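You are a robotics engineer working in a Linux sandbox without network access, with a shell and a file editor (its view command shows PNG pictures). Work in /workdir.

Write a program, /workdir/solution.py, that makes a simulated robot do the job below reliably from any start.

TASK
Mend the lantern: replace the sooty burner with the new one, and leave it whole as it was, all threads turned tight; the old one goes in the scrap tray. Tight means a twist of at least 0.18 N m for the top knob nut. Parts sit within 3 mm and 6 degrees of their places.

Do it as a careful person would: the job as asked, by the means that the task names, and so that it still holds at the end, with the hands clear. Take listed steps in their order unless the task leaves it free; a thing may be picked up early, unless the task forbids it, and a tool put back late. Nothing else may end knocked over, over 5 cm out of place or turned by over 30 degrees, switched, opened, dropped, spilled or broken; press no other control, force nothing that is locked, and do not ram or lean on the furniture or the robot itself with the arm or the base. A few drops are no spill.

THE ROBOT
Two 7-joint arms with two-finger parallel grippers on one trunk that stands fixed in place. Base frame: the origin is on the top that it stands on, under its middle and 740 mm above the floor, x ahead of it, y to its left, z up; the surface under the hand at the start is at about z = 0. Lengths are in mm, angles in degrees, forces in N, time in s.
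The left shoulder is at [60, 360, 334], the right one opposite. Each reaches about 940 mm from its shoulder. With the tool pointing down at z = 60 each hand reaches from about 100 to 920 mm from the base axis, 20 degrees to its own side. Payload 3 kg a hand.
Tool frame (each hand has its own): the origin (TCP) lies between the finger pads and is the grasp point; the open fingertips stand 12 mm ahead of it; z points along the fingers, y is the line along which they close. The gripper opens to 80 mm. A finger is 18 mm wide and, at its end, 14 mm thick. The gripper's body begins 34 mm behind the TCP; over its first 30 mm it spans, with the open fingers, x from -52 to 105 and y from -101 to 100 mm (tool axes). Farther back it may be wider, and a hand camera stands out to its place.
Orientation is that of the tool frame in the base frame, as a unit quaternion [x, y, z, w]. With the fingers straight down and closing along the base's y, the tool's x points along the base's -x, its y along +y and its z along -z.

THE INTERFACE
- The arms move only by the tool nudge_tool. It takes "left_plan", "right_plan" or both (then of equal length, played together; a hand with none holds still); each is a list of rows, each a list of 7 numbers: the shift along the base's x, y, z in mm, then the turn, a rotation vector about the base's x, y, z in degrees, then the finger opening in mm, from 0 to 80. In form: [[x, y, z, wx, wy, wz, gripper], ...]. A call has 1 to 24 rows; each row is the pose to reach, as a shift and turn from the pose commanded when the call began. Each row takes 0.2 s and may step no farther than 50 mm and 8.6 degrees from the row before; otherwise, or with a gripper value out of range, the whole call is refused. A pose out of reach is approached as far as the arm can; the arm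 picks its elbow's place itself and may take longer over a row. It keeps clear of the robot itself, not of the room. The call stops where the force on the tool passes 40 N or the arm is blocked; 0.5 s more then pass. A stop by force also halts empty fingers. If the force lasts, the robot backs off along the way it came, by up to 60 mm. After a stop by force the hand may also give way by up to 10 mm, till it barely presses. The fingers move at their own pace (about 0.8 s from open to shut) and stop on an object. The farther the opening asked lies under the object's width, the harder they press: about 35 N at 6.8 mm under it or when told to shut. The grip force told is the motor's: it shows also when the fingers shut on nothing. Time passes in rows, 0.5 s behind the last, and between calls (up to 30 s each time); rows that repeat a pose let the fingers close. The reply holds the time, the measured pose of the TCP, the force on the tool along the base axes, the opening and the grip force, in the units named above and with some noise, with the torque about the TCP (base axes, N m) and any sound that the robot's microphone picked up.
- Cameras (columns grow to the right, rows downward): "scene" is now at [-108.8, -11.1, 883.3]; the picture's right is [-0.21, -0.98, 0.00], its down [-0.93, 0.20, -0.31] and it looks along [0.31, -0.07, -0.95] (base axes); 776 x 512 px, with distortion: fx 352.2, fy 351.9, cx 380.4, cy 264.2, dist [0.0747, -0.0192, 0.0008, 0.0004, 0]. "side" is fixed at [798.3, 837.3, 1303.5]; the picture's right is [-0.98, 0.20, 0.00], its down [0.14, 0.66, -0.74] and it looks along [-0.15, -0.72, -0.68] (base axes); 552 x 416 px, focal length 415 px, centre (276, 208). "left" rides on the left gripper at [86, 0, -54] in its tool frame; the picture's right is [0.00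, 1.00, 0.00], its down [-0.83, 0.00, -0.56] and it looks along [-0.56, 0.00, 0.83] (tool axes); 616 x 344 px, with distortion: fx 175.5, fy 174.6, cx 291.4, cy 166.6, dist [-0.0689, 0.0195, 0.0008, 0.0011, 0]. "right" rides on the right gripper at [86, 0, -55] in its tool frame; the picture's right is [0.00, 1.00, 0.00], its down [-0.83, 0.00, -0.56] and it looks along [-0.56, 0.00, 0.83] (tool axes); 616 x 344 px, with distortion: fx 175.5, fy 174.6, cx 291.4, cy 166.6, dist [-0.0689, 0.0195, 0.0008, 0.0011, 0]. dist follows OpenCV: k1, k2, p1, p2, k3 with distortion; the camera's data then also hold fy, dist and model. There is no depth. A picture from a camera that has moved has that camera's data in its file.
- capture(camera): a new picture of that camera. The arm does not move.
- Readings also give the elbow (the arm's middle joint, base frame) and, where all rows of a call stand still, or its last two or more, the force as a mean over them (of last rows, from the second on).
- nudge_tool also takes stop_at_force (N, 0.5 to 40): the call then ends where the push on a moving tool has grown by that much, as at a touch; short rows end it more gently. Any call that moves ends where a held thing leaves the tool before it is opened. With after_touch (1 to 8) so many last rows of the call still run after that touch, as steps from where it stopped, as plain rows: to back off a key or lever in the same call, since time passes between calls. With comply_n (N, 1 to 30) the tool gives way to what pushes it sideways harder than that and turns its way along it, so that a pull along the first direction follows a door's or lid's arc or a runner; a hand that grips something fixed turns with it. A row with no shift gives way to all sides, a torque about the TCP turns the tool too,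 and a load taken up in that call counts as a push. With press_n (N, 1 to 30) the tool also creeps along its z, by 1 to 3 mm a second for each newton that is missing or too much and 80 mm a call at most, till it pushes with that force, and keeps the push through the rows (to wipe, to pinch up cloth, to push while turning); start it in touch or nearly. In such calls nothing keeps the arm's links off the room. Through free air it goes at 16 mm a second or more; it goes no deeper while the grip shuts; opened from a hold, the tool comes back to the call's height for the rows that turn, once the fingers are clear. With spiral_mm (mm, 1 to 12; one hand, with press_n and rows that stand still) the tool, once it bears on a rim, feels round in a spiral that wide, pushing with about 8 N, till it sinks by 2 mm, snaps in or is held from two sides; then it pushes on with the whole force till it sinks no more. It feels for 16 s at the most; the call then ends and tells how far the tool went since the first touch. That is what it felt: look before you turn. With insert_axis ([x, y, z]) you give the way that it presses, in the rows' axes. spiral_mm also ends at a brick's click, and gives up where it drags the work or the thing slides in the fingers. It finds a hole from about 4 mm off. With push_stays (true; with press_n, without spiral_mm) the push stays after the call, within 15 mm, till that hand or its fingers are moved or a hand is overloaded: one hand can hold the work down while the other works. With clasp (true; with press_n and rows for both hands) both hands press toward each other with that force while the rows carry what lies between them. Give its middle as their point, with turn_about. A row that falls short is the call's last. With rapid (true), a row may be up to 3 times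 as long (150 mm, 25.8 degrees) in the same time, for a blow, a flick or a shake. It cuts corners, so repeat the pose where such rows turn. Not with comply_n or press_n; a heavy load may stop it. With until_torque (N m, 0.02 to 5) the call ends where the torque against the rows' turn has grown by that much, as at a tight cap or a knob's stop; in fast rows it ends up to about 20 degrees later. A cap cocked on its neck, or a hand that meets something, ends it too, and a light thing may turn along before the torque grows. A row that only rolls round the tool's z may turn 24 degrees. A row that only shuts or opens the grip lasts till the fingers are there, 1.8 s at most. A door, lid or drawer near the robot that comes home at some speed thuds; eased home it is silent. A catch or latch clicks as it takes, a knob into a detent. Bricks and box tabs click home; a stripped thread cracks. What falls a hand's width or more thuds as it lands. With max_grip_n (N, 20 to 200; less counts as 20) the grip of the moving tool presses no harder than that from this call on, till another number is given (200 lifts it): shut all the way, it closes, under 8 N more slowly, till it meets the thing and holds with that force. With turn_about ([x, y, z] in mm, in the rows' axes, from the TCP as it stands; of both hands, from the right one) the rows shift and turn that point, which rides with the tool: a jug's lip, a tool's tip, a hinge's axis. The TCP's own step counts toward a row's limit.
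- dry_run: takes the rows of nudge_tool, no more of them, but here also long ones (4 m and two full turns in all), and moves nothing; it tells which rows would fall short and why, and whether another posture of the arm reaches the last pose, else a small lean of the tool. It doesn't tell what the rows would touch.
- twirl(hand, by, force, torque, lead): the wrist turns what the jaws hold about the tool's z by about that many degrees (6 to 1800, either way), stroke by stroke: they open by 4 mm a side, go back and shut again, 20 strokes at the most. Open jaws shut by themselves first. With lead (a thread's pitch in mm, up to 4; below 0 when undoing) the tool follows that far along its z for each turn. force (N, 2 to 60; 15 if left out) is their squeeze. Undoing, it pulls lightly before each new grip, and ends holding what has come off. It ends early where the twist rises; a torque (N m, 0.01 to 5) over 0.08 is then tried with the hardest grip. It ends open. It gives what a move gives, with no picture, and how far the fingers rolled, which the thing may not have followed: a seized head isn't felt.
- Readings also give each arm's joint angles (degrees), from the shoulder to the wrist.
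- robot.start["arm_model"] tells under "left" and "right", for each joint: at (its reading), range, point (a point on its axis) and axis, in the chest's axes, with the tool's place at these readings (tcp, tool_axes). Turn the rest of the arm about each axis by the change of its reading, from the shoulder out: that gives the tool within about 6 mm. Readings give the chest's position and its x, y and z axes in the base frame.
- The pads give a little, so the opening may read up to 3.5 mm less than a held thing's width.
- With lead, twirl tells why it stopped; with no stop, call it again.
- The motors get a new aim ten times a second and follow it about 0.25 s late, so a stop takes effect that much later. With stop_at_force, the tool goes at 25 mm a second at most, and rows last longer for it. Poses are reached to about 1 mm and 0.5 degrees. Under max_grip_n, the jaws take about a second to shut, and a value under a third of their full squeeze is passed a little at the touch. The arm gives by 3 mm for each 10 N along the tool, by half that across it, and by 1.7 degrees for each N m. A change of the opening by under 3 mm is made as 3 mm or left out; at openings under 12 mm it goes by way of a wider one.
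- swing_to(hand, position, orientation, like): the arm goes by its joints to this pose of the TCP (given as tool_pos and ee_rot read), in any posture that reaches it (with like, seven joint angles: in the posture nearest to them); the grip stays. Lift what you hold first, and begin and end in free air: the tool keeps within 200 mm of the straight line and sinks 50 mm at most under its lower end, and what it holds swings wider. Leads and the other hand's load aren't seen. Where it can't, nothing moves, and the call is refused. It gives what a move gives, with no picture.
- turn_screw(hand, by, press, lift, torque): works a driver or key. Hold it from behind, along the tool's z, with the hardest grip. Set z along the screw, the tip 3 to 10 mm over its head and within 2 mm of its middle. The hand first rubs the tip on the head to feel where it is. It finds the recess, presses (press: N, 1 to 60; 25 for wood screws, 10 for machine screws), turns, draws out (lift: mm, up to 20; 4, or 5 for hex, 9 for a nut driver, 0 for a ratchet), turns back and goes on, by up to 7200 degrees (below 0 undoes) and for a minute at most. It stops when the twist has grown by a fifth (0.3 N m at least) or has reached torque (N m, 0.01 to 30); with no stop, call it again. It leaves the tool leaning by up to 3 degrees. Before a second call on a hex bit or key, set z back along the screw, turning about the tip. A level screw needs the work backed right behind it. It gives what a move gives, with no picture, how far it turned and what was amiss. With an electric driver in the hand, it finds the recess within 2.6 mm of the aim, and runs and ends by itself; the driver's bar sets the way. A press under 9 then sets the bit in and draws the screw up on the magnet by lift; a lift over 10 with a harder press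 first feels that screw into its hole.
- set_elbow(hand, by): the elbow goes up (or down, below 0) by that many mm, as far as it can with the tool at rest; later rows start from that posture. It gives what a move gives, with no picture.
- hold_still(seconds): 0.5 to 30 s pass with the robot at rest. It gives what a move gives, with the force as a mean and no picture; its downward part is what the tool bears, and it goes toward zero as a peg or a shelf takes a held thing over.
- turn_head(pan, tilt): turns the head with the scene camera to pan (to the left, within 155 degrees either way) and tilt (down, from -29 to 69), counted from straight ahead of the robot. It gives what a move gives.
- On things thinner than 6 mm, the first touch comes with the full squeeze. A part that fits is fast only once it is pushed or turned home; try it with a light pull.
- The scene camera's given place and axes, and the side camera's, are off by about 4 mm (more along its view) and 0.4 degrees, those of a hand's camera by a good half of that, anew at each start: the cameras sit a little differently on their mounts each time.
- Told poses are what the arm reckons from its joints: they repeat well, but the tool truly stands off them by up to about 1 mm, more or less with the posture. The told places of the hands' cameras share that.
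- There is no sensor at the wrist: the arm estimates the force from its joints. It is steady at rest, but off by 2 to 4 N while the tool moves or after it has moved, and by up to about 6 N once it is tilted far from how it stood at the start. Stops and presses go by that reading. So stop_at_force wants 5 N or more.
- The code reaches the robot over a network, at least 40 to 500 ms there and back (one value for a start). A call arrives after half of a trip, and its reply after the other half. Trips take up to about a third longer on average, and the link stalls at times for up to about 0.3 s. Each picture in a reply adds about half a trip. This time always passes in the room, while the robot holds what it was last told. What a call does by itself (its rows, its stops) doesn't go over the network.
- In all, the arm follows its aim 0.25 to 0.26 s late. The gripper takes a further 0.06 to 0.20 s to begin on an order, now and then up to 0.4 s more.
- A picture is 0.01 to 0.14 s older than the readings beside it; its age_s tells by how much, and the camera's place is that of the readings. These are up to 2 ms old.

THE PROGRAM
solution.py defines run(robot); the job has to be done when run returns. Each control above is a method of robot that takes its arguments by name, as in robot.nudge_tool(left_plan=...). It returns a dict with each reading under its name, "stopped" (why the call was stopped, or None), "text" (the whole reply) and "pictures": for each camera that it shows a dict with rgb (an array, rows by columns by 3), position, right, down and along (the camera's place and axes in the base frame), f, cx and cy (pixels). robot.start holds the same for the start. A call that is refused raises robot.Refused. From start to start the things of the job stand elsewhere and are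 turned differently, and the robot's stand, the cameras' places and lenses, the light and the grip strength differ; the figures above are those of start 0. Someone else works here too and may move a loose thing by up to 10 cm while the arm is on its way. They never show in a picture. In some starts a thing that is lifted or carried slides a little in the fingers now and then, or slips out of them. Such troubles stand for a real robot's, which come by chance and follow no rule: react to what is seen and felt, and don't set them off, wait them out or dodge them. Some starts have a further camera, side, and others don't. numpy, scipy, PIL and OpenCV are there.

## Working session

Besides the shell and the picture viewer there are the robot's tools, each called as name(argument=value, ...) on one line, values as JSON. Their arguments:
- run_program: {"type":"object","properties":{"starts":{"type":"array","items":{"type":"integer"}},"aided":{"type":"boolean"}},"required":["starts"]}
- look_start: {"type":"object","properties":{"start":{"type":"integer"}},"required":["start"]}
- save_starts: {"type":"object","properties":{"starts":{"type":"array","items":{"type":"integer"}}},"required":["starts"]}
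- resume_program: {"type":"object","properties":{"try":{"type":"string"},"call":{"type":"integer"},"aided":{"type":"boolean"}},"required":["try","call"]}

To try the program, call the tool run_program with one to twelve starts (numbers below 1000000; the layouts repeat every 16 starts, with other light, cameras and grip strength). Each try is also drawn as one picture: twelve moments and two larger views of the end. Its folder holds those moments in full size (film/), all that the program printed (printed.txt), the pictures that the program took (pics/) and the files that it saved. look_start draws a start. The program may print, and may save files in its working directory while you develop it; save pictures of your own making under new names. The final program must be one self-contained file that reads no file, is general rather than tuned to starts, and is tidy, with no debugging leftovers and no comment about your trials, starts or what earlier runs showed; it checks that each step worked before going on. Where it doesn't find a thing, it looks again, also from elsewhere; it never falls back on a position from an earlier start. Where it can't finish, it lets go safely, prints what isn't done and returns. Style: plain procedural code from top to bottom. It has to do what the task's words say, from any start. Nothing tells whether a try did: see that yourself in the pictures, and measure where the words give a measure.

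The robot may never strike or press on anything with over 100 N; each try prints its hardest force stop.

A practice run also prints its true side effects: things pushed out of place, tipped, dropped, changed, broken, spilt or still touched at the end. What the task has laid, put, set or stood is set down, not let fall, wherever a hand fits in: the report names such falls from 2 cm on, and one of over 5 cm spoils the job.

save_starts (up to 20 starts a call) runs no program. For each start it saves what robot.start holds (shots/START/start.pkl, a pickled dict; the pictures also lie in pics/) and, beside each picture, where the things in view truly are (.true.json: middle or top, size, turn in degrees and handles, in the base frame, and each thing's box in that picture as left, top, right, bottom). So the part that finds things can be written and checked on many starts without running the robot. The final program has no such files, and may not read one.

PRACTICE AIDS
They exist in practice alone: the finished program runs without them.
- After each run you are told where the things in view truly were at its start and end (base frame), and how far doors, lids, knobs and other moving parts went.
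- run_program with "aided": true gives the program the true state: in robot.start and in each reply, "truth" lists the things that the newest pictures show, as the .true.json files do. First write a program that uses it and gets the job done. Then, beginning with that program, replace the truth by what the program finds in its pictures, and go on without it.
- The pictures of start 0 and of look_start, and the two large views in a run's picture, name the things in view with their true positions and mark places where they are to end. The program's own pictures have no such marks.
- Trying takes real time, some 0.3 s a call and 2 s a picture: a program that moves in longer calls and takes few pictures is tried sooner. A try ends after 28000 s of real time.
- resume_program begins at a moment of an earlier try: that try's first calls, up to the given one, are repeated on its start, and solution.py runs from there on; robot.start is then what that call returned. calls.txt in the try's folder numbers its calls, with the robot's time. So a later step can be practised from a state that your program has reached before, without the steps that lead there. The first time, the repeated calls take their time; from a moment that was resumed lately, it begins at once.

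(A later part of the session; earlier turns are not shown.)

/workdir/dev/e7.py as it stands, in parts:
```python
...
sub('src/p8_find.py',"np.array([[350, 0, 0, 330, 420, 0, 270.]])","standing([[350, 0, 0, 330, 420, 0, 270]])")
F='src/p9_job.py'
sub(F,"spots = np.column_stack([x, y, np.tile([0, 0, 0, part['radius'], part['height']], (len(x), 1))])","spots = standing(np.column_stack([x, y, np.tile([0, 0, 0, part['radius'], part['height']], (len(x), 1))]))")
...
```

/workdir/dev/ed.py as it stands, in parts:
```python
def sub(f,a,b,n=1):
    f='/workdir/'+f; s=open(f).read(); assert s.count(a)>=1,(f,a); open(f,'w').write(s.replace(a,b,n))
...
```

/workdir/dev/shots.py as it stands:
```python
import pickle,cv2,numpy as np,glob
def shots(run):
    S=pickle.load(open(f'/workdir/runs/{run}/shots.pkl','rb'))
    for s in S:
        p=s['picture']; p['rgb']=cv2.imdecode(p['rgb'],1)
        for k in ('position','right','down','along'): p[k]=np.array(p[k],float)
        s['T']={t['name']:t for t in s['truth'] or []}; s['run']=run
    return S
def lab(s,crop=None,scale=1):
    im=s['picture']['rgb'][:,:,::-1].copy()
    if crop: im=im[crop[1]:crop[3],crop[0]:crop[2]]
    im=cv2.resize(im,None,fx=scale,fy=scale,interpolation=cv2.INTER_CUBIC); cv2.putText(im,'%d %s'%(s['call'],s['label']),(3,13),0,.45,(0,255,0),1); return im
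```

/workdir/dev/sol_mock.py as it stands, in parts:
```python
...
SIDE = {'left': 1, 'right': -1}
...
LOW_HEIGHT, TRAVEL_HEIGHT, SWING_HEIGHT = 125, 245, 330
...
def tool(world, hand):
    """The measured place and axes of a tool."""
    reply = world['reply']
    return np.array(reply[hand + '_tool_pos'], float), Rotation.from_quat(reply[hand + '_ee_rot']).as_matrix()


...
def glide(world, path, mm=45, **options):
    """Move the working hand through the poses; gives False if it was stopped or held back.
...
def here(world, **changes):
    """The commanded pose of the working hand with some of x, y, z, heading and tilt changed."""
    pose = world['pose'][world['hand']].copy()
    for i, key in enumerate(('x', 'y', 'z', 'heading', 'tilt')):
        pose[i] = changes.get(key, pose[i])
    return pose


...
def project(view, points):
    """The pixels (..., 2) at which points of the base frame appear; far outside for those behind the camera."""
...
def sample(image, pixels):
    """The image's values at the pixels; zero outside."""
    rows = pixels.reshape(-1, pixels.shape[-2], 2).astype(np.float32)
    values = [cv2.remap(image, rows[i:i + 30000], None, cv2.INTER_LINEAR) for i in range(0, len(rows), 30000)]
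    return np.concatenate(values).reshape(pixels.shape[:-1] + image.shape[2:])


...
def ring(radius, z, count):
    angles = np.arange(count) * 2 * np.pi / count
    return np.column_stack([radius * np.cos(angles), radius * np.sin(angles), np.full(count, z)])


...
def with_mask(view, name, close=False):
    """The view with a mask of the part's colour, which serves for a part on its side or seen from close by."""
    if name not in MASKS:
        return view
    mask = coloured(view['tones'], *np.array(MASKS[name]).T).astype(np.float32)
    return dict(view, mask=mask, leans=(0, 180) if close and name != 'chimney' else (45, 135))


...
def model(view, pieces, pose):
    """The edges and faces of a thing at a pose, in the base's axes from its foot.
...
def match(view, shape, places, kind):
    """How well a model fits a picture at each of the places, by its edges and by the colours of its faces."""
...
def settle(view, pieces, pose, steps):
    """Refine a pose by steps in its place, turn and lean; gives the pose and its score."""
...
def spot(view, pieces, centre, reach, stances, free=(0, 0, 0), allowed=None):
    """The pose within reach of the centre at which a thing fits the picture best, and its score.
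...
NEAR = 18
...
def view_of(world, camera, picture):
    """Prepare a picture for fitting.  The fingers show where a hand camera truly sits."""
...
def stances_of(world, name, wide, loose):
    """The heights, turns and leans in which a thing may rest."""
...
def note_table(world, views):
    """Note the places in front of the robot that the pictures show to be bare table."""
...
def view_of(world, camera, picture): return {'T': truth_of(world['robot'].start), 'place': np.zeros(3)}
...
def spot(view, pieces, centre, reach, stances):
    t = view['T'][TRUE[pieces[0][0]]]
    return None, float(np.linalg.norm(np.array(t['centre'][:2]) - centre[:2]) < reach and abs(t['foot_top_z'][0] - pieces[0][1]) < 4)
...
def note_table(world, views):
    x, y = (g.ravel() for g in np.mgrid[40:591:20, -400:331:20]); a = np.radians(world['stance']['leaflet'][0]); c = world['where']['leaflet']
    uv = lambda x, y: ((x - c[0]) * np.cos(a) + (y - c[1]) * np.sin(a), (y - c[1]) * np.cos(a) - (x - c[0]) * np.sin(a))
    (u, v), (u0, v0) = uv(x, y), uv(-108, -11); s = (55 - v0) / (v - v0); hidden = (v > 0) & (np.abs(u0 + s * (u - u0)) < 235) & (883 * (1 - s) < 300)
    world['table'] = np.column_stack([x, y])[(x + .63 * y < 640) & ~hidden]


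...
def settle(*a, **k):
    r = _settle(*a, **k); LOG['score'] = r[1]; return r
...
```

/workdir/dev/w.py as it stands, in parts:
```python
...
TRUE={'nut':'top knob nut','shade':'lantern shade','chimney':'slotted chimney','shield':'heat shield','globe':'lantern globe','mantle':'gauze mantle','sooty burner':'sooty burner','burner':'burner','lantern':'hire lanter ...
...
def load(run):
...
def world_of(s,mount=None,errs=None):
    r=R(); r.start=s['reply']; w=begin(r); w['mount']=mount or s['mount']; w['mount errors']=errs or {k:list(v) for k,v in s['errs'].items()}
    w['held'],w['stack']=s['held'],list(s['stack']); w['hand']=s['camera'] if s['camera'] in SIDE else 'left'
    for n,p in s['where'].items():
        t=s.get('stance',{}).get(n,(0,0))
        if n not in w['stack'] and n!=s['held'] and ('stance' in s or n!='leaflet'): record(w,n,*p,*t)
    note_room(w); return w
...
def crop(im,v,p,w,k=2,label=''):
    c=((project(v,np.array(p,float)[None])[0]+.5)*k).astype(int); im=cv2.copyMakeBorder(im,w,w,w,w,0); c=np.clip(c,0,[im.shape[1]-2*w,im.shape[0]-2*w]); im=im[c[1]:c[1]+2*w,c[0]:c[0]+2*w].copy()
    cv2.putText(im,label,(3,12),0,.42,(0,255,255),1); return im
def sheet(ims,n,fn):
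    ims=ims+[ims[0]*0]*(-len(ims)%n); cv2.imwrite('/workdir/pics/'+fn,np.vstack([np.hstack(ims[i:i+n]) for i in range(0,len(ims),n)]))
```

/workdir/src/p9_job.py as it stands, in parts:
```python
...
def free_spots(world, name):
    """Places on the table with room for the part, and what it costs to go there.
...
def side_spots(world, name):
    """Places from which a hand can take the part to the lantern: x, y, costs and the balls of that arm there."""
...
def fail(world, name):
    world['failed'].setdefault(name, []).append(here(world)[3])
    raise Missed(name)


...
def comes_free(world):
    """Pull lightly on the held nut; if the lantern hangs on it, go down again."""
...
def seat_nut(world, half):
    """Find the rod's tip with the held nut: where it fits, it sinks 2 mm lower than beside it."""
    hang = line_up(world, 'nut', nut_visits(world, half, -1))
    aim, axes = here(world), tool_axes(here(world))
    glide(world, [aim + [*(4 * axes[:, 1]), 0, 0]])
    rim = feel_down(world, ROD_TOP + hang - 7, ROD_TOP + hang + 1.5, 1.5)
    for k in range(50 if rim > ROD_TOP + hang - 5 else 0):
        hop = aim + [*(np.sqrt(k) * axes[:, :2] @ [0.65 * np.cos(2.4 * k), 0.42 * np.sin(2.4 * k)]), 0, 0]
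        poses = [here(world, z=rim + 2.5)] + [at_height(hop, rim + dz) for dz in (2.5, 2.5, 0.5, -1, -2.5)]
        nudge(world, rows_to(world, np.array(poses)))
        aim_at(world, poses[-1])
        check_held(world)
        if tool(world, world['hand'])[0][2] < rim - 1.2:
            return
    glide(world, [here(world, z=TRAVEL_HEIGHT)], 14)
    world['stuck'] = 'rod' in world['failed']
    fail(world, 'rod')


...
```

```bash
cd /workdir; cat src/p8_find.py; cat dev/w.py; sed -n 412,434p runs/040_start526/log.txt | cut -c1-130; sed -n 484,491p runs/040_start526/log.txt | cut -c1-130
```

```text
# ---------------------------------------------------------------- finding things

# The scores from which a fit counts: for a loose part at once or for want of a better one, for any other thing,
# for a part on the rod, and for the lantern near its place.
SURE, SUSPECTED, SEEN, ON_ROD, GLIMPSED = 0.5, 0.32, 0.42, 0.26, 0.19
NEAR = 18
PIXEL_CENTRE = 0.9, 0.55  # the told picture coordinates of the first pixel's middle
# Where things are looked for first, how far around, and in which turns.
HAUNTS = {'leaflet': ((390, -40), 300, range(-130, -49, 4)), 'lantern': ((150, -30), 400, [0]),
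          'tray': ((220, 250), 400, range(0, 180, 15)), 'stand': ((230, -400), 300, range(0, 90, 15)),
          'burner': ((230, -400), 300, [0])}

# The leans at which a fallen part may rest.  The globe and the mantle are alike at both ends.
LEANS = {'nut': (55, 90, 180), 'shade': (180,), 'chimney': (90, 180), 'shield': (148, 180), 'globe': (90,),
         'mantle': (90,), 'burner': (90, 119, 180), 'sooty burner': (90, 119, 180)}


def note_mounts(world):
    """Note how the hand cameras are told to sit on their tools."""
    for hand in SIDE:
        picture, (tcp, axes) = world['robot'].start['pictures'][hand], tool(world, hand)
        camera = np.column_stack([picture[key] for key in ('right', 'down', 'along')])
        world['mount'][hand] = (picture['position'] - tcp) @ axes, axes.T @ camera


def blank_arms(world, view):
    for hand in SIDE:
        centres, radii, link = arm_balls(hand, world['joints'][hand][None])
        seen = link < (5 if hand == view['camera'] else 9)
        blank_balls(view, centres[0, seen], radii[seen])


def view_of(world, camera, picture):
    """Prepare a picture for fitting.  The fingers show where a hand camera truly sits."""
    rgb = np.asarray(picture['rgb'])
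    view = dict(picture, camera=camera, colour=rgb.astype(np.float32) / np.float32(rgb.mean()), tones=tones(rgb),
                place=np.array(picture['position'], float), free=np.ones(rgb.shape[:2], np.float32),
                axes=np.column_stack([picture[key] for key in ('right', 'down', 'along')]))
    view.update(edge_maps(view['colour']), cx=picture['cx'] - PIXEL_CENTRE[0], cy=picture['cy'] - PIXEL_CENTRE[1])
    if camera not in SIDE:
        view['place'] += world['scene shift'] * (camera == 'scene')
        blank_arms(world, view)
        return view
    (offset, turn), gap = world['mount'][camera], world['reply'][camera + '_finger_gap']
    view['tool'] = view['axes'] @ turn.T
    view['tcp'] = view['place'] - view['tool'] @ offset
    holding = world['held'] and camera == world['hand']
    if not holding:
        world['mount errors'][camera].append(mount_error(view, gap))
    view['place'] += view['tool'] @ np.median(world['mount errors'][camera], 0)
    blank_gripper(view, gap)
    if holding:
        see_held(world, view)
    return view


def look(world, camera):
    return view_of(world, camera, world['robot'].capture(camera=camera)['pictures'][camera])


def see_held(world, view):
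    """Measure where the foot of the held part is, counted from the TCP, and blank the part out.

    The part is most likely where it was gripped, or straight under that place.
    """
    name, part, across = world['held'], PARTS[world['held']], view['tool'][:, 1]
    ahead = np.cross(across, [0, 0, -1])
    foot = view['tcp'] + part['back'] * ahead - [0, 0, part['grip']]
    shifts = grid(np.arange(-5, 5.1, 0.5), np.arange(-1.5, 1.6, 0.5), np.arange(-13, 3.1, 0.5))
    places, shape = foot + shifts @ [ahead, across, [0, 0, 1]], model(view, [(name, 0)], np.array([*foot, 0, 0]))
    odds = 1 / (1 + shifts ** 2 @ [0.02, 0.04, 0] + np.minimum(0.02 * shifts[:, 2] ** 2, 0.1))
    best = places[(match(view, shape, places, 'sharp') * odds).argmax()]
    seen = match(view, shape, best[None], 'plain')[0] > 0.2
    world['offset'] = best - view['tcp'] if seen else None
    blank_out(view, outline([(name, 0)], np.array([*(best if seen else foot), 0, 0])))


def without_others(world, view, name):
    """The view without the robot and the other things, among which there are some that look like parts."""
    view = dict(view, free=view['free'].copy())
    if name in PARTS:
        blank_arms(world, view)
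        blank_balls(view, MAST[MAST[:, 3] < 60, :3], MAST[MAST[:, 3] < 60, 3] + 6)
        for other in set(world['blocks']) & {'lantern', 'leaflet', *PARTS} - {name, 'globe'}:
            if not fallen(world, other):
                pose = np.array([*world['where'][other], *world['stance'][other]])
                blank_out(view, outline(pieces_of(world, other), pose))
    return view


def resting_height(name, lean):
    """The height of the middle of a part's foot, where the part rests on the table at this lean."""
    return -outline([(name, 0)], np.array([0, 0, 0, 0, lean]), 0)[:, 2].min()


def stances_of(world, name, wide, loose):
    """The heights, turns and leans in which a thing may rest."""
    if name not in PARTS:
        return [(0, turn, 0) for turn in (HAUNTS[name][2] if wide else world['stance'][name][:1])]
    found = [(0, 0, 0), (TRAY_FLOOR, 0, 0)]
    if 'stand' in world['where']:
        found += [(STAND_TOP, 0, 0)] + [(STAND_TOP - 2, world['stance']['stand'][0] + 90 * k, 25) for k in range(4)]
    for lean in LEANS[name] if loose else ():
        found += [(resting_height(name, lean), turn, lean) for turn in range(0, 360, 19 if lean < 180 else 360)]
    return found


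def may_rest(world, view, name, places, stance):
    """Whether a thing can rest at the places in this stance."""
    good = np.ones(len(places), bool)
    if name not in PARTS:
        return good
    z, _, lean = stance
    places = places + pose_axes([0, 0, *stance])[:, 2] * PARTS[name]['height'] / 2
    if masked(view, lean):
        good &= sample(view['mask'], project(view, places[:, None] + ring(9, 0, 6))).mean(1) > 0.4
    for place in world['refuted'].get(name, [])[1:]:
        good &= np.linalg.norm(places[:, :2] - place, axis=1) > NEAR
    radius, floor = PARTS[name]['radius'], places * [1, 1, 0] - [0, 0, 99]
    apart = {key: block_distances(floor, blocks).min(1) for key, blocks in world['blocks'].items() if key != name}
    to_stand, to_tray = (apart.pop(key, np.full(len(places), 99.)) for key in ('stand', 'tray'))
    del apart['room']
    good &= np.min([*apart.values(), block_distances(floor, FEET).min(1)], 0) > radius - 14
    good &= (np.abs(to_tray) > radius - 9) & (places[:, 0] > -20)
    if lean == 25:
        return good & (to_stand > -8) & (to_stand < radius + 8)
    if lean == 0:
        return good & {0: (to_stand > radius - 9) & (to_tray > 0), STAND_TOP: to_stand < 5, TRAY_FLOOR: to_tray < 0}[z]
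    return good & (to_stand > 0)


def refined(view, pieces, pose):
    """A leaning part's pose with its turn and lean refined as well, and its score."""
    return settle(view, pieces, pose, [1, 1, 0, 8, 4 * (pose[4] < 45)])


def record_pose(world, name, pose, loose=False):
    """Note the pose of a thing.  A loose part has to be inspected afterward."""
    half = np.array([0, 0, PARTS[name]['height'] / 2 if name in PARTS else 0])
    record(world, name, *(pose[:3] + pose_axes(pose) @ half - half), *pose[3:])
    if loose:
        world['loose'].add(name)


def best_fit(world, view, name, centre, reach, loose=False):
    """The pose within reach of the centre at which a thing fits a view best, and its score.

    A loose part may lie any way up.
    """
    wide, pieces = reach > 2 * NEAR, pieces_of(world, name)
    free = (0, 0, 0) if name not in PANELS else (0, 1.5 if name == 'leaflet' or not wide else 7, 0)
    view = with_mask(without_others(world, view, name) if wide else view, name)
    pose, score = spot(view, pieces, centre, reach, stances_of(world, name, wide, loose), free,
                       partial(may_rest, world, view, name))
    return refined(view, pieces, pose) if score > 0.2 and 0 < pose[4] < 180 else (pose, score)


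def sight(world, view, name, centre, reach, loose=False):
    """Look for a thing in a view, within reach of the centre, and note where it is; gives whether it shows."""
    pose, score = best_fit(world, view, name, centre, reach, loose)
    if score < (GLIMPSED if name == 'lantern' and reach <= NEAR else SURE if loose else SEEN):
        return False
    record_pose(world, name, pose, loose)
    return True


def look_from_above(world, hand, x, y):
    """Bring a hand high over a place and take a picture with it."""
    use(world, hand)
    dx, dy = grid([0, 50, -50, 100], [0, 50, -50]).T
    visit(world, *spot_visits(x + dx, y + dy, np.hypot(dx, dy) / 30, [(0, SWING_HEIGHT, 25)], HEADINGS[::6]))
    return look(world, hand)


def search(world, name, centre, reach, loose=False):
    """Look for a thing from above with a hand and with the head: around the centre, then all over the table."""
    places, fits = [(max(centre[0], 200), centre[1])] * 2 + [(280, -130), (280, 170), (280, -400), (150, 0)], []
    for k, (x, y) in enumerate(places):
        hand = world['hand'] if world['held'] or k == 0 else 'left' if y > 0 else 'right'
        if k == 1 and not world['held']:
            rest(world, world['hand'])
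        for camera in ('scene',) if k == 1 else (hand, 'scene'):
            try:
                view = look(world, camera) if camera == 'scene' else look_from_above(world, hand, x, y)
            except Blocked:
                continue
            fits.append(best_fit(world, view, name, *((centre, reach) if k < 2 else ((x, y), 350)), loose))
            pose, score = max(fits, key=lambda fit: fit[1])
            if score >= (SEEN if not loose else SUSPECTED if k else SURE):
                return record_pose(world, name, pose, loose)
    raise Trouble('the %s is nowhere to be seen' % name)


def still_there(world, name):
    """Look at a thing with the working hand and note where it is; gives False if it has moved."""
    name = 'lantern' if name in world['stack'] else name
    before, view = world['where'][name], look(world, world['hand'])
    if sight(world, view, name, before, NEAR):
        world['refuted'][name] = []
        return np.linalg.norm(world['where'][name][:2] - before[:2]) < 10
    world['refuted'].setdefault(name, []).append(before[:2])
    if not sight(world, view, name, before, 140):
        search(world, name, before[:2], 200, name in PARTS)
    return False


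def close_views(world, name):
    """Two pictures of a part on the table, from near by and from different sides; none if no hand can get there."""
    (x, y, _), top, views = world['where'][name], world['blocks'][name][0, 6], []
    steps = [(0, top + 60, 5), (-30, top + 75, 20), (40, top + 85, 25), (0, top + 125, 10), (0, TRAVEL_HEIGHT, 10)]
    chains = np.vstack([visits(x, y, [step], HEADINGS[::2]) for step in steps])
    costs = (chains[:, 0, 2] - top - 60) / 14 + world['dice'].uniform(0, 2, len(chains))
    use(world, best_hand(world, 60, (chains, costs))[0])
    world['gap'][world['hand']] = 60
    for _ in range(2):
        try:
            visit(world, chains, costs)
        except Blocked:
            if not views and min(world['doubt'].values()) == 0:
                raise
            break
        views.append(with_mask(look(world, world['hand']), name, close=True))
        costs = costs + 20 * (np.abs(wrapped(chains[:, 0, 3] - here(world)[3])) < 60)
    return views


def inspect(world, name):
    """Find out how a loose part rests, by the pose that fits two close views best."""
    views, pieces, options = close_views(world, name), [(name, 0)], [(0, None)]
    place, possible = world['where'][name][:2], stances_of(world, name, False, True)
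    for view in views:
        for lean in {stance[2] for stance in possible}:
            pose = spot(view, pieces, place, 2 * NEAR, [stance for stance in possible if stance[2] == lean],
                        allowed=partial(may_rest, world, view, name))[0]
            if pose is not None:
                pose = refined(view, pieces, pose)[0] if 0 < lean < 180 else pose
                score = np.mean([settle(other, pieces, pose, [0.3, 0.3, 0, 0, 0])[1] for other in views])
                options.append((score + 0.02 * (lean == 0), pose))
    score, pose = max(options, key=lambda option: option[0])
    if score < SUSPECTED:
        world['refuted'].setdefault(name, []).extend([place] * 2)
        search(world, name, place, 300, True)
        raise Missed(name)
    record_pose(world, name, pose)
    world['loose'].remove(name)


def note_table(world, views):
    """Note the places in front of the robot that the pictures show to be bare table."""
    places = grid(np.arange(40, 591, 20), np.arange(-400, 331, 20), [0])
    points, bare = places[:, None] + np.vstack([ring(15, 0, 6), ring(38, 0, 14)]), 0
    for view in views:
        pixels = project(view, points)
        tone, low_high = sample(view['tones'], pixels), np.array(WOOD)
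        wood = ((tone > low_high[:, 0]) & (tone < low_high[:, 1])).all(2)
        bare = bare | (wood & (sample(view['free'], pixels) > 0.99))
    world['table'] = places[(bare.mean(1) > 0.8) & (places @ [1, 0.63, 0] < 640), :2]


def survey(world):
    """Find the lantern, the tray, the leaflet, the stand and the new burner, and put the arms at rest."""
    note_mounts(world)
    views = {camera: view_of(world, camera, picture) for camera, picture in world['robot'].start['pictures'].items()}
    missing = [name for name in ('leaflet', 'lantern', 'tray')
               if not sight(world, views['scene'], name, *HAUNTS[name][:2])]
    note_room(world)
    if missing:
        world['blocks']['unknown'] = np.array([[350, 0, 0, 330, 420, 0, 270.]])
    for hand in ('right', 'left'):
        rest(world, hand)
    scene = look(world, 'scene')
    for name in missing:
        if not sight(world, scene, name, *HAUNTS[name][:2]):
            search(world, name, *HAUNTS[name][:2])
    world['blocks'].pop('unknown', None)
    note_room(world)
    close = look_from_above(world, 'right', 280, -400)
    rough = world['where']['leaflet']
    if not missing and sight(world, close, 'leaflet', rough, NEAR):
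        world['scene shift'] = world['where']['leaflet'] - rough
        scene['place'] += world['scene shift']
        for name in ('lantern', 'tray'):
            record(world, name, *(world['where'][name] + world['scene shift']), *world['stance'][name])
    sight(world, close, 'stand', *HAUNTS['stand'][:2])
    if not sight(world, close, 'burner', *HAUNTS['burner'][:2]):
        search(world, 'burner', *HAUNTS['burner'][:2])
    note_table(world, [scene, close])
"""rebuild world + views from the shots of a logged run"""
import sys,glob,pickle,os,time
sys.path.insert(0,'/workdir/dev')
from shots import *
for f in sorted(glob.glob('/workdir/src/p*.py')): exec(open(f).read())
np.set_printoptions(precision=1,suppress=True,linewidth=200)
TRUE={'nut':'top knob nut','shade':'lantern shade','chimney':'slotted chimney','shield':'heat shield','globe':'lantern globe','mantle':'gauze mantle','sooty burner':'sooty burner','burner':'burner','lantern':'hire lantern tank','tray':'scrap tray','leaflet':'lantern leaflet','stand':'spare part stand'}
def true_place(s,name):
    t=s['T'].get(TRUE[name])
    if t is None: return None
    c=np.array(t.get('centre',t.get('top')),float); a=np.radians(t['yaw'])
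    return np.array([*(c[:2]-(name=='lantern')*np.array([np.cos(a),np.sin(a)])),c[2]-PARTS[name]['height']/2 if name in PARTS else 0])
class R: pass
CACHE={}
def load(run):
    S=shots(run); fn='/tmp/mount_%s.pkl'%run
    if os.path.exists(fn): mount,errs=pickle.load(open(fn,'rb'))
    else:
        mount,errs={}, {'left':[],'right':[]}
        for s in S:
            h=s['camera']
            if h in SIDE and h not in mount:
                p=s['picture']; tcp,axes=tool({'reply':s['reply']},h); mount[h]=((p['position']-tcp)@axes,axes.T@np.column_stack([p[k] for k in ('right','down','along')]))
        for s in S:
            if s['camera'] in SIDE and s['held'] is None and len(errs[s['camera']])<7: view_of(world_of(s,mount,errs),s['camera'],s['picture'])
        pickle.dump((mount,errs),open(fn,'wb'))
    for s in S: s['mount'],s['errs']=mount,errs
    return S
def world_of(s,mount=None,errs=None):
    r=R(); r.start=s['reply']; w=begin(r); w['mount']=mount or s['mount']; w['mount errors']=errs or {k:list(v) for k,v in s['errs'].items()}
    w['held'],w['stack']=s['held'],list(s['stack']); w['hand']=s['camera'] if s['camera'] in SIDE else 'left'
    for n,p in s['where'].items():
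        t=s.get('stance',{}).get(n,(0,0))
        if n not in w['stack'] and n!=s['held'] and ('stance' in s or n!='leaflet'): record(w,n,*p,*t)
    note_room(w); return w
def draw(s,v,pieces,pose,im=None,col=(0,255,0),k=2):
    if im is None: im=cv2.resize(s['picture']['rgb'][:,:,::-1],None,fx=k,fy=k,interpolation=cv2.INTER_CUBIC); im=(im*(0.55+0.45*cv2.resize(v['free'],None,fx=k,fy=k))[...,None]).astype(np.uint8)
    e,f=model(v,pieces,np.array(pose,float))
    for p in project(v,pose[:3]+e[:,:3]): cv2.circle(im,tuple(((p+.5)*k).astype(int).tolist()),1,col,-1)
    for p in project(v,pose[:3]+f[:,:3]): cv2.circle(im,tuple(((p+.5)*k).astype(int).tolist()),1,(255,0,255),-1)
    return im
def crop(im,v,p,w,k=2,label=''):
    c=((project(v,np.array(p,float)[None])[0]+.5)*k).astype(int); im=cv2.copyMakeBorder(im,w,w,w,w,0); c=np.clip(c,0,[im.shape[1]-2*w,im.shape[0]-2*w]); im=im[c[1]:c[1]+2*w,c[0]:c[0]+2*w].copy()
    cv2.putText(im,label,(3,12),0,.42,(0,255,255),1); return im
def sheet(ims,n,fn):
    ims=ims+[ims[0]*0]*(-len(ims)%n); cv2.imwrite('/workdir/pics/'+fn,np.vstack([np.hstack(ims[i:i+n]) for i in range(0,len(ims),n)]))
  #374 t700 nudge l n1 [239.8 -59.3  17. ] h165 t-0 g28.1 F[-3  0  0] Tz0.05 q[ 68  26  -1 143   2  12  50]  
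  #375 t702 nudge l n3 [239.7 -59.   57.2] h165 t0 g28.1 F[-2 -2 -2] Tz0.07 q[ 68  18  -1 145   1  17  51]  
> screw_on 87
> seat_nut 87
  #377 t704 nudge l n10 [239.3 -59.3 202.6] h165 t-0 g20.0 F[-1  1  0] Tz-0.02 q[ 67  -4  -1 145   0  39  52]  ['heard: thud', 'st
  #378 t706 nudge l n1 [239.4 -59.4 202.5] h165 t-0 g52.0 F[-1  1  0] Tz-0.02 q[ 67  -4  -1 145   0  39  52]  
  #379 t707 nudge l n2 [238.7 -59.  245. ] h165 t-0 g52.0 F[-1  1 -1] Tz0.16 q[ 67  -9   0 143   0  46  52]  
> find_loose nut
    SIGHT left nut reach 250 F ok 0.89 [226.9  20.6   0. ] [0. 0.] true None T None
SETBACK Dropped('nut')
> inspect nut
  #382 t714 nudge l n8 [266.6  14.2 141.3] h170 t25 g60.1 F[ 1  0 -1] Tz0.12 q[ 62   5  -8 142  22  54  26]  
  #383 t716 nudge l n1 [266.   13.4 106. ] h170 t25 g60.1 F[-3  0  3] Tz0.05 q[ 61  10  -7 142  25  49  24] {'stop_': 12} 
  #386 t720 nudge l n18 [216.   48.6 133.3] h110 t20 g60.1 F[-3 -1  0] Tz-0.01 q[ 68  -1  -4 152  -3  50  -4]  
  #387 t722 nudge l n1 [216.5  48.5  96.2] h110 t20 g60.1 F[-2  1  0] Tz0.03 q[ 68   5  -4 152  -2  43  -4] {'stop_': 12} 
    INSPECT nut [228.4  21.9  -0.1] [  0. 180.] err None T None None
> pick_fallen nut
> rest left
  #389 t730 nudge l n8 [216.6 -21.6 330.6] h110 t20 g60.1 F[-2 -1 -1] Tz-0.11 q[ 71 -11  -3 128  -1  83  -1]  
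  #390 t733 swing l n0 [490.5 -83.4 693.9] h129 t-37 g60.1 F[-1  1  1] Tz0.25 q[ -1  -7  45  85  -1  61 -10]  
  #391 t736 swing l n0 [ 497.9  161.6 1100.2] h165 t-98 g60.1 F[ 0  0 -1] Tz0.29 q[-80  -5  96  42   2  40 -21]  
  #392 t738 swing r n0 [601.9 -94.9 603.8] h-122 t-17 g62.7 F[ 0 -2  0] Tz-0.20 q[-54  24 100  83 -26  82 -17]  
  #393 t741 swing r n0 [227.8  22.  330.1] h-55 t55 g62.7 F[1 2 1] Tz-0.23 q[  4  39  93 117 -53 125 -13]  
      TRUTH top knob nut [508. 302.  17.] -> [521. 305.  11.] tilt 180 yaw -22.0
  #442 t850 nudge l n6 [479.4 240.7 244.9] h-105 t33 g52.0 F[ 0  1 -1] Tz-0.02 q[  94   61 -104  138   78  105   32]  
> find_loose nut
    SIGHT left nut reach 250 F ok 0.76 [519.4 301.4   0. ] [0. 0.] err [-1.6 -3.6 -0.5] T 180
SETBACK Dropped('nut')
> inspect nut
  #445 t856 nudge l n6 [513.8 272.  133.6] h-100 t20 g60.1 F[-1 -1  3] Tz0.06 q[ 88  70 -88 137  88  92  32]  
  #446 t858 nudge l n1 [513.9 271.7  95.8] h-100 t20 g60.1 F[-3 -1  0] Tz0.08 q[ 87  72 -83 136  92  89  31] {'stop_': 12} 
```

```bash
cd /workdir; sed -n 434,484p runs/040_start526/log.txt | grep -v "swing" | grep "^>\|INSP\|TRUTH\|thud\|SETB\|g2[0-9]" | cut -c1-120; cd dev; cat > u20.py <<'E'
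"""all inspect events: scores per lean"""
from w import *
ims=[]
runs=[r[14:] for a in sys.argv[2:] for r in sorted(glob.glob('/workdir/runs/%s*'%a))]
want=sys.argv[1].split(',')
for run in runs:
    try: txt=open('/workdir/runs/%s/log.txt'%run).read()
    except: continue
    if not any('> inspect '+n in txt for n in want): continue
    S=load(run); I=[s for s in S if s['label'].startswith('inspect') and s['label'][8:] in want and s['camera'] in SIDE]
    pairs=[(a,b) for a,b in zip(I,I[1:]) if b['call']-a['call']<9 and a['label']==b['label']]
    for a,b in pairs:
        name=a['label'][8:]; t=a['T'].get(TRUE[name]) or b['T'].get(TRUE[name])
        if not t: continue
        pickle.dump((a,b),open('/tmp/insp_%s_%s_%d.pkl'%(name.replace(' ',''),run,a['call']),'wb'))
E
python3 u20.py "nut,burner,sooty burner" 03 040; ls /tmp/insp_* | wc -l
```

```text
  #400 t751 nudge r n1 [229.1  21.8  19.6] h-55 t55 g27.6 F[1 1 1] Tz0.18 q[ 25  63  58 117 -72 106   4]  
      TRUTH top knob nut [240. -59.  51.] -> [229.  22.  11.] tilt 180 yaw -64.0
  #401 t752 nudge r n3 [228.7  21.5  59.9] h-55 t55 g27.6 F[0 2 0] Tz-0.29 q[ 23  59  62 119 -69 108   3]  
> park nut
  #403 t757 nudge r n15 [300.9 200.7 245.5] h-97 t4 g27.6 F[1 0 0] Tz-0.08 q[  4  55  82 103 -56  80  17]  
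  #404 t759 nudge r n8 [340.7 300.4 160.5] h-120 t-24 g27.6 F[ 1 -1  0] Tz-0.03 q[ 13  60  66 100 -83  47  52]  
  #405 t763 nudge r n2 [340.8 299.7  76.5] h-120 t-24 g27.6 F[ 1 -1  0] Tz0.02 q[ 18  67  58  97 -90  42  56] {'stop_': 
  #406 t765 nudge r n2 [340.1 300.2  37.3] h-120 t-24 g27.6 F[ 0 -2  0] Tz-0.05 q[ 20  70  55  94 -93  40  58] {'stop_':
  #407 t766 nudge r n3 [340.3 300.1  33.6] h-120 t-24 g27.6 F[ 0 -1  0] Tz0.09 q[ 20  71  56  94 -94  41  58]  
  #408 t770 nudge r n13 [340.7 299.9  17. ] h-120 t-24 g27.6 F[ 0 -1  4] Tz0.02 q[ 20  72  54  93 -96  39  59]  
      TRUTH top knob nut [346. 308.  16.] -> [342. 297.  13.] tilt 55 yaw 89.0
> inspect nut
    INSPECT nut [342.3 296.5   2.3] [55. 55.] err [ 0.3 -0.5 -0.2] T 55 89.0
> pick_fallen nut
> rest right
  #433 t828 nudge l n1 [343.8 298.2  16.8] h55 t-22 g28.3 F[ 0 -1  2] Tz0.21 q[  95   63  -71  157   95   80 -183]  
  #434 t829 nudge l n3 [343.4 299.   56.8] h55 t-22 g28.3 F[0 0 1] Tz0.09 q[ 101   61  -80  160   88   82 -180]  
> park nut
  #435 t833 nudge l n9 [343.8 298.5 329.9] h35 t-22 g28.3 F[-2  0 -1] Tz0.00 q[ 117   63 -129  146   43  108 -182]  
  #439 t844 nudge l n5 [480.4 240.6 161. ] h-105 t33 g28.1 F[-1  0  0] Tz0.25 q[ 90  64 -92 140  86 100  27]  
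  #440 t847 nudge l n2 [480.3 240.2  98.4] h-105 t33 g13.0 F[1 1 1] Tz0.16 q[ 86  65 -82 139  93  96  24] {'stop_': 12} 
      TRUTH top knob nut [508. 302.  17.] -> [521. 305.  11.] tilt 180 yaw -22.0
98
```

```bash
cd /workdir/dev; cat > u21.py <<'E'
"""inspect regression on /tmp/insp_*"""
from w import *
from multiprocessing import Pool
def one(fn):
    a,b=pickle.load(open(fn,'rb')); name=a['label'][8:]; t=a['T'].get(TRUE[name]) or b['T'].get(TRUE[name])
    if not (t['tilt']<8 or t['tilt']>172) or name not in a['where']: return None
    world=world_of(a); views=[with_mask(view_of(world_of(s),s['camera'],s['picture']),name,close=True) for s in (a,b)]
    pieces=[(name,0)]; place,possible=world['where'][name][:2],stances_of(world,name,False,True); out={}; ims=[]
    for view in views:
        for lean in (0,180):
            pose=spot(view,pieces,place,2*NEAR,[s for s in possible if s[2]==lean],allowed=partial(may_rest,world,view,name))[0]
            if pose is not None:
                r=[settle(o,pieces,pose,[.3,.3,0,0,0]) for o in views]; sc=np.mean([x[1] for x in r])
                ed=np.mean([match(o,(model(o,pieces,x[0])[0],np.zeros((0,9))),x[0][None,:3],'sharp')[0] for o,x in zip(views,r)])
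                out.setdefault(lean,[]).append((sc,ed,pose))
    if len(out)<2: return None
    txt='%-34s T%3d '%(fn[10:-4],t['tilt'])+' | '.join('%.2f e%.2f d%.1f'%(*max(out[l],key=lambda o:o[0])[:2],np.linalg.norm(out[l][0][2][:2]-out[l][-1][2][:2])) for l in (0,180))
    for s,v in zip((a,b),views):
        im=cv2.resize(s['picture']['rgb'][:,:,::-1],None,fx=2,fy=2,interpolation=cv2.INTER_CUBIC); ims.append(crop(im,v,t['centre'],55,2,'%d'%t['tilt']))
    m=max(o[0] for o in out[0])+.02-max(o[0] for o in out[180])
    return txt,ims,m*(1 if t['tilt']<90 else -1)
if __name__=='__main__':
    R_=[r for r in Pool(2).map(one,sorted(glob.glob('/tmp/insp_%s*'%sys.argv[1]))) if r]
    for r in R_: print(r[0],'margin %.2f'%r[2])
    sheet(sum([r[1] for r in R_],[]),10,'a.png')
E
OMP_NUM_THREADS=1 timeout 550 python3 u21.py ""
```

```text
burner_033_start11_68              T  0 0.83 e0.33 d0.6 | 0.70 e0.33 d0.8 margin 0.15
burner_033_start1_61               T  0 0.74 e0.33 d0.3 | 0.57 e0.14 d7.1 margin 0.19
burner_033_start3_34               T180 0.69 e0.07 d5.8 | 0.82 e0.29 d0.8 margin 0.10
burner_033_start3_79               T  0 0.75 e0.25 d1.6 | 0.55 e0.11 d8.7 margin 0.22
burner_033_start8_121              T  0 0.83 e0.36 d0.6 | 0.71 e0.36 d0.4 margin 0.14
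burner_033_start8_36               T180 0.33 e0.05 d0.0 | 0.42 e0.17 d0.0 margin 0.07
burner_035_start222_23             T  0 0.81 e0.34 d0.4 | 0.68 e0.36 d0.3 margin 0.15
burner_036_start208_85             T  0 0.77 e0.31 d0.4 | 0.61 e0.14 d5.3 margin 0.18
burner_037_start403_73             T  0 0.77 e0.26 d0.7 | 0.57 e0.17 d8.3 margin 0.22
burner_037_start407_78             T  0 0.72 e0.29 d1.2 | 0.57 e0.15 d5.8 margin 0.17
burner_037_start408_71             T  0 0.78 e0.29 d0.8 | 0.68 e0.29 d0.9 margin 0.12
burner_038_start402_72             T  0 0.77 e0.30 d1.9 | 0.60 e0.12 d6.8 margin 0.18
burner_038_start407_78             T  0 0.73 e0.27 d0.8 | 0.55 e0.12 d7.4 margin 0.20
burner_038_start409_74             T  0 0.71 e0.24 d1.5 | 0.55 e0.11 d7.3 margin 0.17
burner_038_start411_86             T  0 0.73 e0.28 d0.6 | 0.54 e0.12 d8.2 margin 0.21
burner_038_start412_38             T180 0.71 e0.13 d5.7 | 0.86 e0.34 d0.4 margin 0.12
burner_038_start412_96             T  0 0.79 e0.29 d0.8 | 0.64 e0.23 d5.6 margin 0.17
burner_038_start413_72             T  0 0.75 e0.34 d0.6 | 0.56 e0.11 d5.6 margin 0.22
burner_038_start414_38             T180 0.69 e0.11 d5.2 | 0.83 e0.34 d0.8 margin 0.11
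burner_038_start414_97             T  0 0.80 e0.31 d0.9 | 0.65 e0.22 d5.9 margin 0.17
burner_038_start415_109            T  0 0.77 e0.34 d1.6 | 0.62 e0.17 d5.9 margin 0.17
burner_038_start415_41             T180 0.67 e0.09 d6.9 | 0.83 e0.36 d1.0 margin 0.13
burner_039_start515_241            T  0 0.75 e0.31 d0.5 | 0.57 e0.11 d6.2 margin 0.20
burner_039_start523_242            T  0 0.82 e0.30 d0.7 | 0.70 e0.31 d1.0 margin 0.14
nut_033_start11_181                T  0 0.65 e0.22 d0.3 | 0.64 e0.11 d2.7 margin 0.02
nut_033_start12_177                T  0 0.74 e0.23 d1.3 | 0.71 e0.10 d1.1 margin 0.05
nut_033_start1_167                 T  0 0.77 e0.24 d0.3 | 0.72 e0.12 d5.4 margin 0.08
nut_033_start3_171                 T180 0.65 e0.23 d3.2 | 0.78 e0.29 d0.6 margin 0.10
nut_033_start3_219                 T  0 0.77 e0.23 d0.3 | 0.72 e0.11 d5.9 margin 0.07
nut_033_start8_227                 T  0 0.76 e0.27 d1.5 | 0.73 e0.16 d4.4 margin 0.05
nut_037_start402_473               T  0 0.74 e0.25 d0.5 | 0.63 e0.13 d7.5 margin 0.12
nut_037_start403_230               T  0 0.78 e0.26 d0.4 | 0.75 e0.13 d3.7 margin 0.05
nut_037_start405_169               T  0 0.79 e0.26 d1.1 | 0.74 e0.15 d5.3 margin 0.07
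nut_037_start408_219               T  0 0.72 e0.22 d1.8 | 0.73 e0.13 d1.0 margin 0.01
nut_038_start402_246               T  0 0.75 e0.27 d0.6 | 0.74 e0.13 d0.4 margin 0.03
nut_038_start407_219               T  0 0.77 e0.25 d1.0 | 0.66 e0.11 d7.0 margin 0.13
nut_038_start409_204               T  0 0.74 e0.21 d1.0 | 0.74 e0.12 d4.3 margin 0.02
nut_038_start411_183               T180 0.75 e0.24 d1.5 | 0.81 e0.27 d1.0 margin 0.04
nut_038_start412_224               T  0 0.76 e0.22 d1.6 | 0.73 e0.12 d4.5 margin 0.05
nut_038_start413_199               T  0 0.74 e0.24 d0.5 | 0.72 e0.13 d4.3 margin 0.04
nut_038_start414_202               T  0 0.65 e0.23 d1.5 | 0.65 e0.13 d1.3 margin 0.02
nut_038_start415_246               T  0 0.78 e0.24 d1.4 | 0.67 e0.13 d6.4 margin 0.13
nut_040_start526_447               T180 0.70 e0.20 d3.0 | 0.70 e0.25 d1.2 margin -0.01
```

View /workdir/pics/a.png

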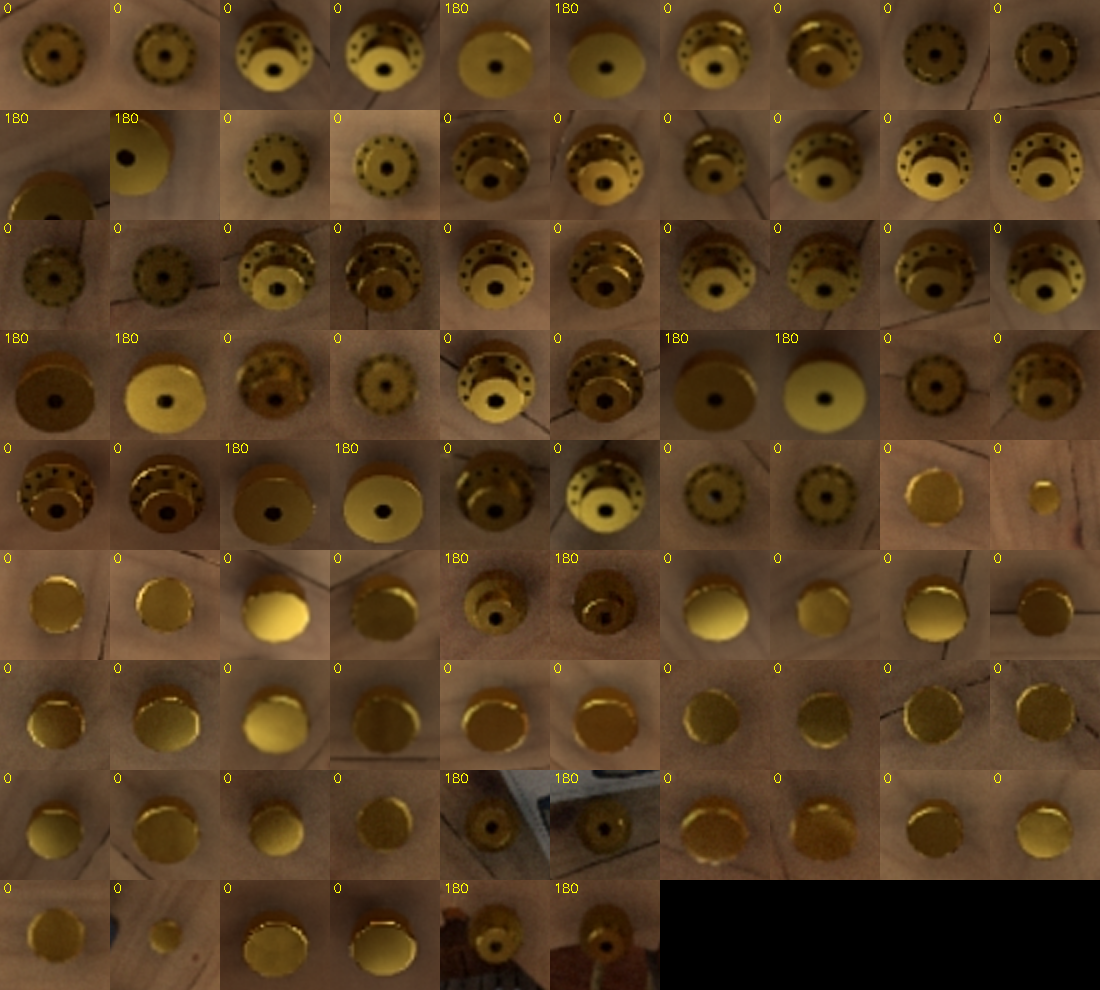

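```bash
cd /workdir/dev; cat > e1.py <<'E'
from ed import *
f='src/p8_find.py'
sub(f,'''def inspect(world, name):
''','''def shows_bore(views, pose):
    """Whether the middle of a part's foot looks darker than the face around it."""
    points = pose[:3] + np.array([ring(1, 0, 8), ring(6, 0, 8)])
    bore, face = np.mean([sample(view['tones'], project(view, points))[..., 2].mean(1) for view in views], 0)
    return face - bore > 0.25


def inspect(world, name):
''')
sub(f,'''                options.append((score + 0.02 * (lean == 0), pose))
''','''                if name == 'nut' and lean == 180:  # from above, its outline is the same either way up
                    score += 0.08 if shows_bore(views, pose) else -0.08
                options.append((score + 0.02 * (lean == 0), pose))
''')
f='src/p9_job.py'
sub(f,'''        if tool(world, world['hand'])[0][2] < rim - 1.2:
            return
    glide(world, [here(world, z=TRAVEL_HEIGHT)], 14)
    world['stuck'] = 'rod' in world['failed']
    fail(world, 'rod')
''','''        reached = tool(world, world['hand'])[0][2]
        if reached < rim - 1.2:
            return
        rim = max(rim, reached - 0.3)
    if comes_free(world):
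        glide(world, [here(world, z=TRAVEL_HEIGHT)], 14)
        world['stuck'] = 'rod' in world['failed']
        fail(world, 'rod')
''')
E
python3 e1.py; sed -i "s/^    for s,v in zip((a,b),views):/    P=max(out[180],key=lambda o:o[0])[2]; pts=P[:3]+np.array([ring(1,0,8),ring(6,0,8)]); bf=np.mean([sample(v['tones'],project(v,pts))[...,2].mean(1) for v in views],0); txt=txt[:40]+' bore %.2f %s'%(bf[1]-bf[0],shows_bore(views,P))\n&/" u21.py; OMP_NUM_THREADS=1 timeout 550 python3 u21.py nut | awk '{print $2,$3,$4,$5,$6}' | tr '\n' ';'; cd ..; L=runs/040_start532/log.txt; echo; sed -n 32,42p $L | cut -c1-140 | tail -3;  sed -n 126,156p $L | cut -c1-170
```

```text
T 0 bore 0.01 False;T 0 bore 0.02 False;T 0 bore 0.02 False;T180 bore 2.11 True margin;T 0 bore 0.01 False;T 0 bore -0.02 False;T 0 bore 0.01 False;T 0 bore 0.04 False;T 0 bore 0.02 False;T 0 bore 0.04 False;T 0 bore 0.00 False;T 0 bore -0.01 False;T 0 bore -0.03 False;T180 bore 1.71 True margin;T 0 bore 0.05 False;T 0 bore 0.02 False;T 0 bore 0.01 False;T 0 bore -0.01 False;T180 bore 1.52 True margin;
  #32 t77 nudge r n3 [ 81.9 100.3  72.4] h-165 t44 g45.2 F[-3  0 -1] Tz0.05 q[-64 -35 137 125  62  77  16]  
    SIGHT right burner reach 18  ok 0.80 [79.6 99.2  0. ] [0. 0.] err [-0.4 -0.8  0. ] T 0
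> reserve
  #98 t231 nudge l n13 [180.1  20.2  18.2] h150 t-0 g27.9 F[0 0 1] Tz-0.32 q[ -27   83   71  152 -104   74   96]  ['touch']
  #99 t233 nudge l n1 [180.1  20.2  18.2] h150 t-0 g51.8 F[-1  0  0] Tz-0.32 q[ -27   83   71  152 -104   74   96]  
  #100 t234 nudge l n3 [179.8  20.7  73. ] h150 t-0 g51.8 F[-1  1 -1] Tz-0.33 q[-30  81  80 155 -96  78  95]  
    SIGHT left nut reach 18  ok 0.75 [180.8  18.6   0. ] [0. 0.] err [-1.2 -1.4 -0.5] T 0
> take shade
  #103 t239 nudge l n10 [  81.7 -132.4  248.1] h150 t30 g62.8 F[ 0 -1 -1] Tz-0.05 q[  5  80  97 118 -48  90  94]  
    SIGHT left lantern reach 18  ok 0.80 [  78.7 -134.     0. ] [0. 0.] err [-0.9 -0.9  0. ] T 0
  #105 t240 nudge l n1 [  78.4 -132.4  247.8] h150 t30 g62.8 F[ 0 -1 -1] Tz-0.23 q[  5  81  97 118 -48  90  94]  
  #106 t242 nudge l n1 [  78.7 -132.6  220.8] h150 t30 g62.8 F[-1 -1  0] Tz-0.20 q[  4  78  93 120 -48  85  91]  
  #107 t244 nudge l n6 [  78.3 -132.5  193. ] h150 t30 g62.8 F[-1 -2  1] Tz-0.21 q[  4  78  90 120 -50  83  90]  
  #108 t245 nudge l n1 [  78.4 -132.6  193. ] h150 t30 g39.1 F[-1 -2  1] Tz-0.20 q[  4  78  90 120 -50  83  90]  
  #109 t248 nudge l n4 [  78.6 -133.5  247.2] h150 t30 g39.1 F[-1 -1 -2] Tz-0.24 q[  4  77  96 118 -46  87  92]  
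> park shade
SETBACK Blocked('the left arm found no clear way')
> park shade
SETBACK Blocked('the left arm found no clear way')
> park shade
SETBACK Blocked('the left arm found no clear way')
> park shade
  #110 t250 nudge l n2 [  78.2 -133.4  330.1] h150 t30 g39.1 F[-1  0 -1] Tz-0.30 q[  5  73 103 113 -39  94  93]  
  #111 t253 swing l n0 [ 260.9 -240.5  493.5] h159 t-7 g39.1 F[-1  0 -1] Tz0.02 q[  2  16  79  93 -17  70  62]  
  #112 t256 swing l n0 [ 559.8 -120.3  329.7] h-105 t30 g39.1 F[0 1 0] Tz-0.06 q[44 20 -6 96 36 57 95]  
  #114 t258 nudge l n3 [ 560.3 -119.2  247.8] h-105 t30 g39.1 F[0 1 0] Tz-0.03 q[ 42  25  -4 101  40  48  88]  
  #115 t265 nudge l n4 [ 560.2 -120.2   87.8] h-105 t30 g39.1 F[0 2 1] Tz0.03 q[ 41  41   0 100  50  36  75] {'stop_': 12} 
  #116 t268 nudge l n2 [ 560.4 -120.    48.8] h-105 t30 g39.1 F[0 2 0] Tz0.08 q[40 45  1 98 52 34 73] {'stop_': 12} 
  #117 t269 nudge l n3 [ 559.8 -120.    44.5] h-105 t30 g39.1 F[0 2 0] Tz0.10 q[40 46  1 97 52 34 72]  
  #118 t272 nudge l n13 [ 560.9 -120.4   32.9] h-105 t30 g39.1 F[0 2 0] Tz0.02 q[40 48  2 96 52 33 72]  ['touch']
  #119 t274 nudge l n1 [ 560.6 -120.1   32.8] h-105 t30 g63.2 F[0 2 0] Tz-0.02 q[40 48  2 96 52 33 72]  
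  #120 t275 nudge l n3 [ 559.6 -120.3   87.2] h-105 t30 g63.2 F[0 1 0] Tz-0.12 q[41 41  0 99 49 37 76]  
    SIGHT left shade reach 18  ok 0.91 [ 560.4 -120.     0. ] [0. 0.] err [-0.6 -0.   0. ] T 0
> rest left
```

```bash
cd /workdir/dev; cat > u22.py <<'E'
from w import *
ims=[]
for run in sys.argv[1:]:
    S=load(run); sv=[s for s in S if s['call']<25][:2]
    s=[s for s in S if s['label'].startswith('unscrew')][0]; world=world_of(s)
    views=[view_of(world_of(x),x['camera'],x['picture']) for x in sv]; note_table(world,views)
    print(run,[x['camera'] for x in sv],len(world['table']),{k:world['where'][k] for k in ('burner','lantern')})
    x,y,c=free_spots(world,'shade'); print('shade spots',len(x),np.column_stack([x,y]).astype(int).tolist()[:40])
    im=sv[0]['picture']['rgb'][:,:,::-1].copy()
    for p in project(views[0],np.column_stack([world['table'],0*world['table'][:,0]])): cv2.circle(im,tuple(p.astype(int).tolist()),1,(0,255,0),-1)
    for p in project(views[0],np.column_stack([x,y,0*x])): cv2.circle(im,tuple(p.astype(int).tolist()),2,(0,0,255),-1)
    ims.append(cv2.resize(im[60:360,100:560],None,fx=1.4,fy=1.4))
    for name in ('mantle','globe','shade'):
        x,y,c,b=side_spots(world,name); print(name,sorted({(int(round(a)),int(round(b))) for a,b in zip(x,y)}))
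sheet(ims,2,'a.png')
E
python3 u22.py 040_start532 039_start516
```

```text
040_start532 ['scene', 'right'] 410 {'burner': array([79.6, 99.2,  0. ]), 'lantern': array([  83.2, -139.3,    0. ])}
shade spots 20 [[360, 280], [380, 280], [380, 300], [380, 320], [400, 280], [400, 300], [400, 320], [420, 280], [420, 300], [420, 320], [440, 280], [440, 300], [460, 280], [540, -140], [560, -160], [560, -140], [560, -120], [580, -160], [580, -140], [580, -120]]
mantle [(360, 280), (360, 300), (380, 260), (380, 280), (400, 260), (420, 260)]
globe [(140, 160), (160, 160), (340, 260), (340, 280), (360, 260), (360, 280), (540, -180), (540, -160), (540, -140), (560, -140), (560, -120)]
shade [(400, 300), (420, 300), (420, 320), (440, 300), (560, -140), (560, -120)]
039_start516 ['scene', 'right'] 420 {'burner': array([360.6, 300.3,   0. ]), 'lantern': array([  84.3, -130.2,    0. ])}
shade spots 26 [[40, 140], [40, 160], [60, 140], [60, 160], [80, 140], [80, 160], [100, 140], [100, 160], [100, 180], [120, 120], [120, 140], [120, 160], [120, 180], [140, 100], [140, 120], [140, 140], [140, 160], [140, 180], [460, 280], [560, -160], [560, -140], [560, -120], [580, -160], [580, -140], [580, -120], [580, -100]]
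mantle [(440, 260), (440, 280), (460, 260), (460, 280)]
globe [(140, 160), (160, 160), (460, 280), (520, -140), (540, -180), (540, -160), (540, -140), (560, -140), (560, -120)]
shade [(460, 280), (560, -160), (560, -140), (560, -120)]
```

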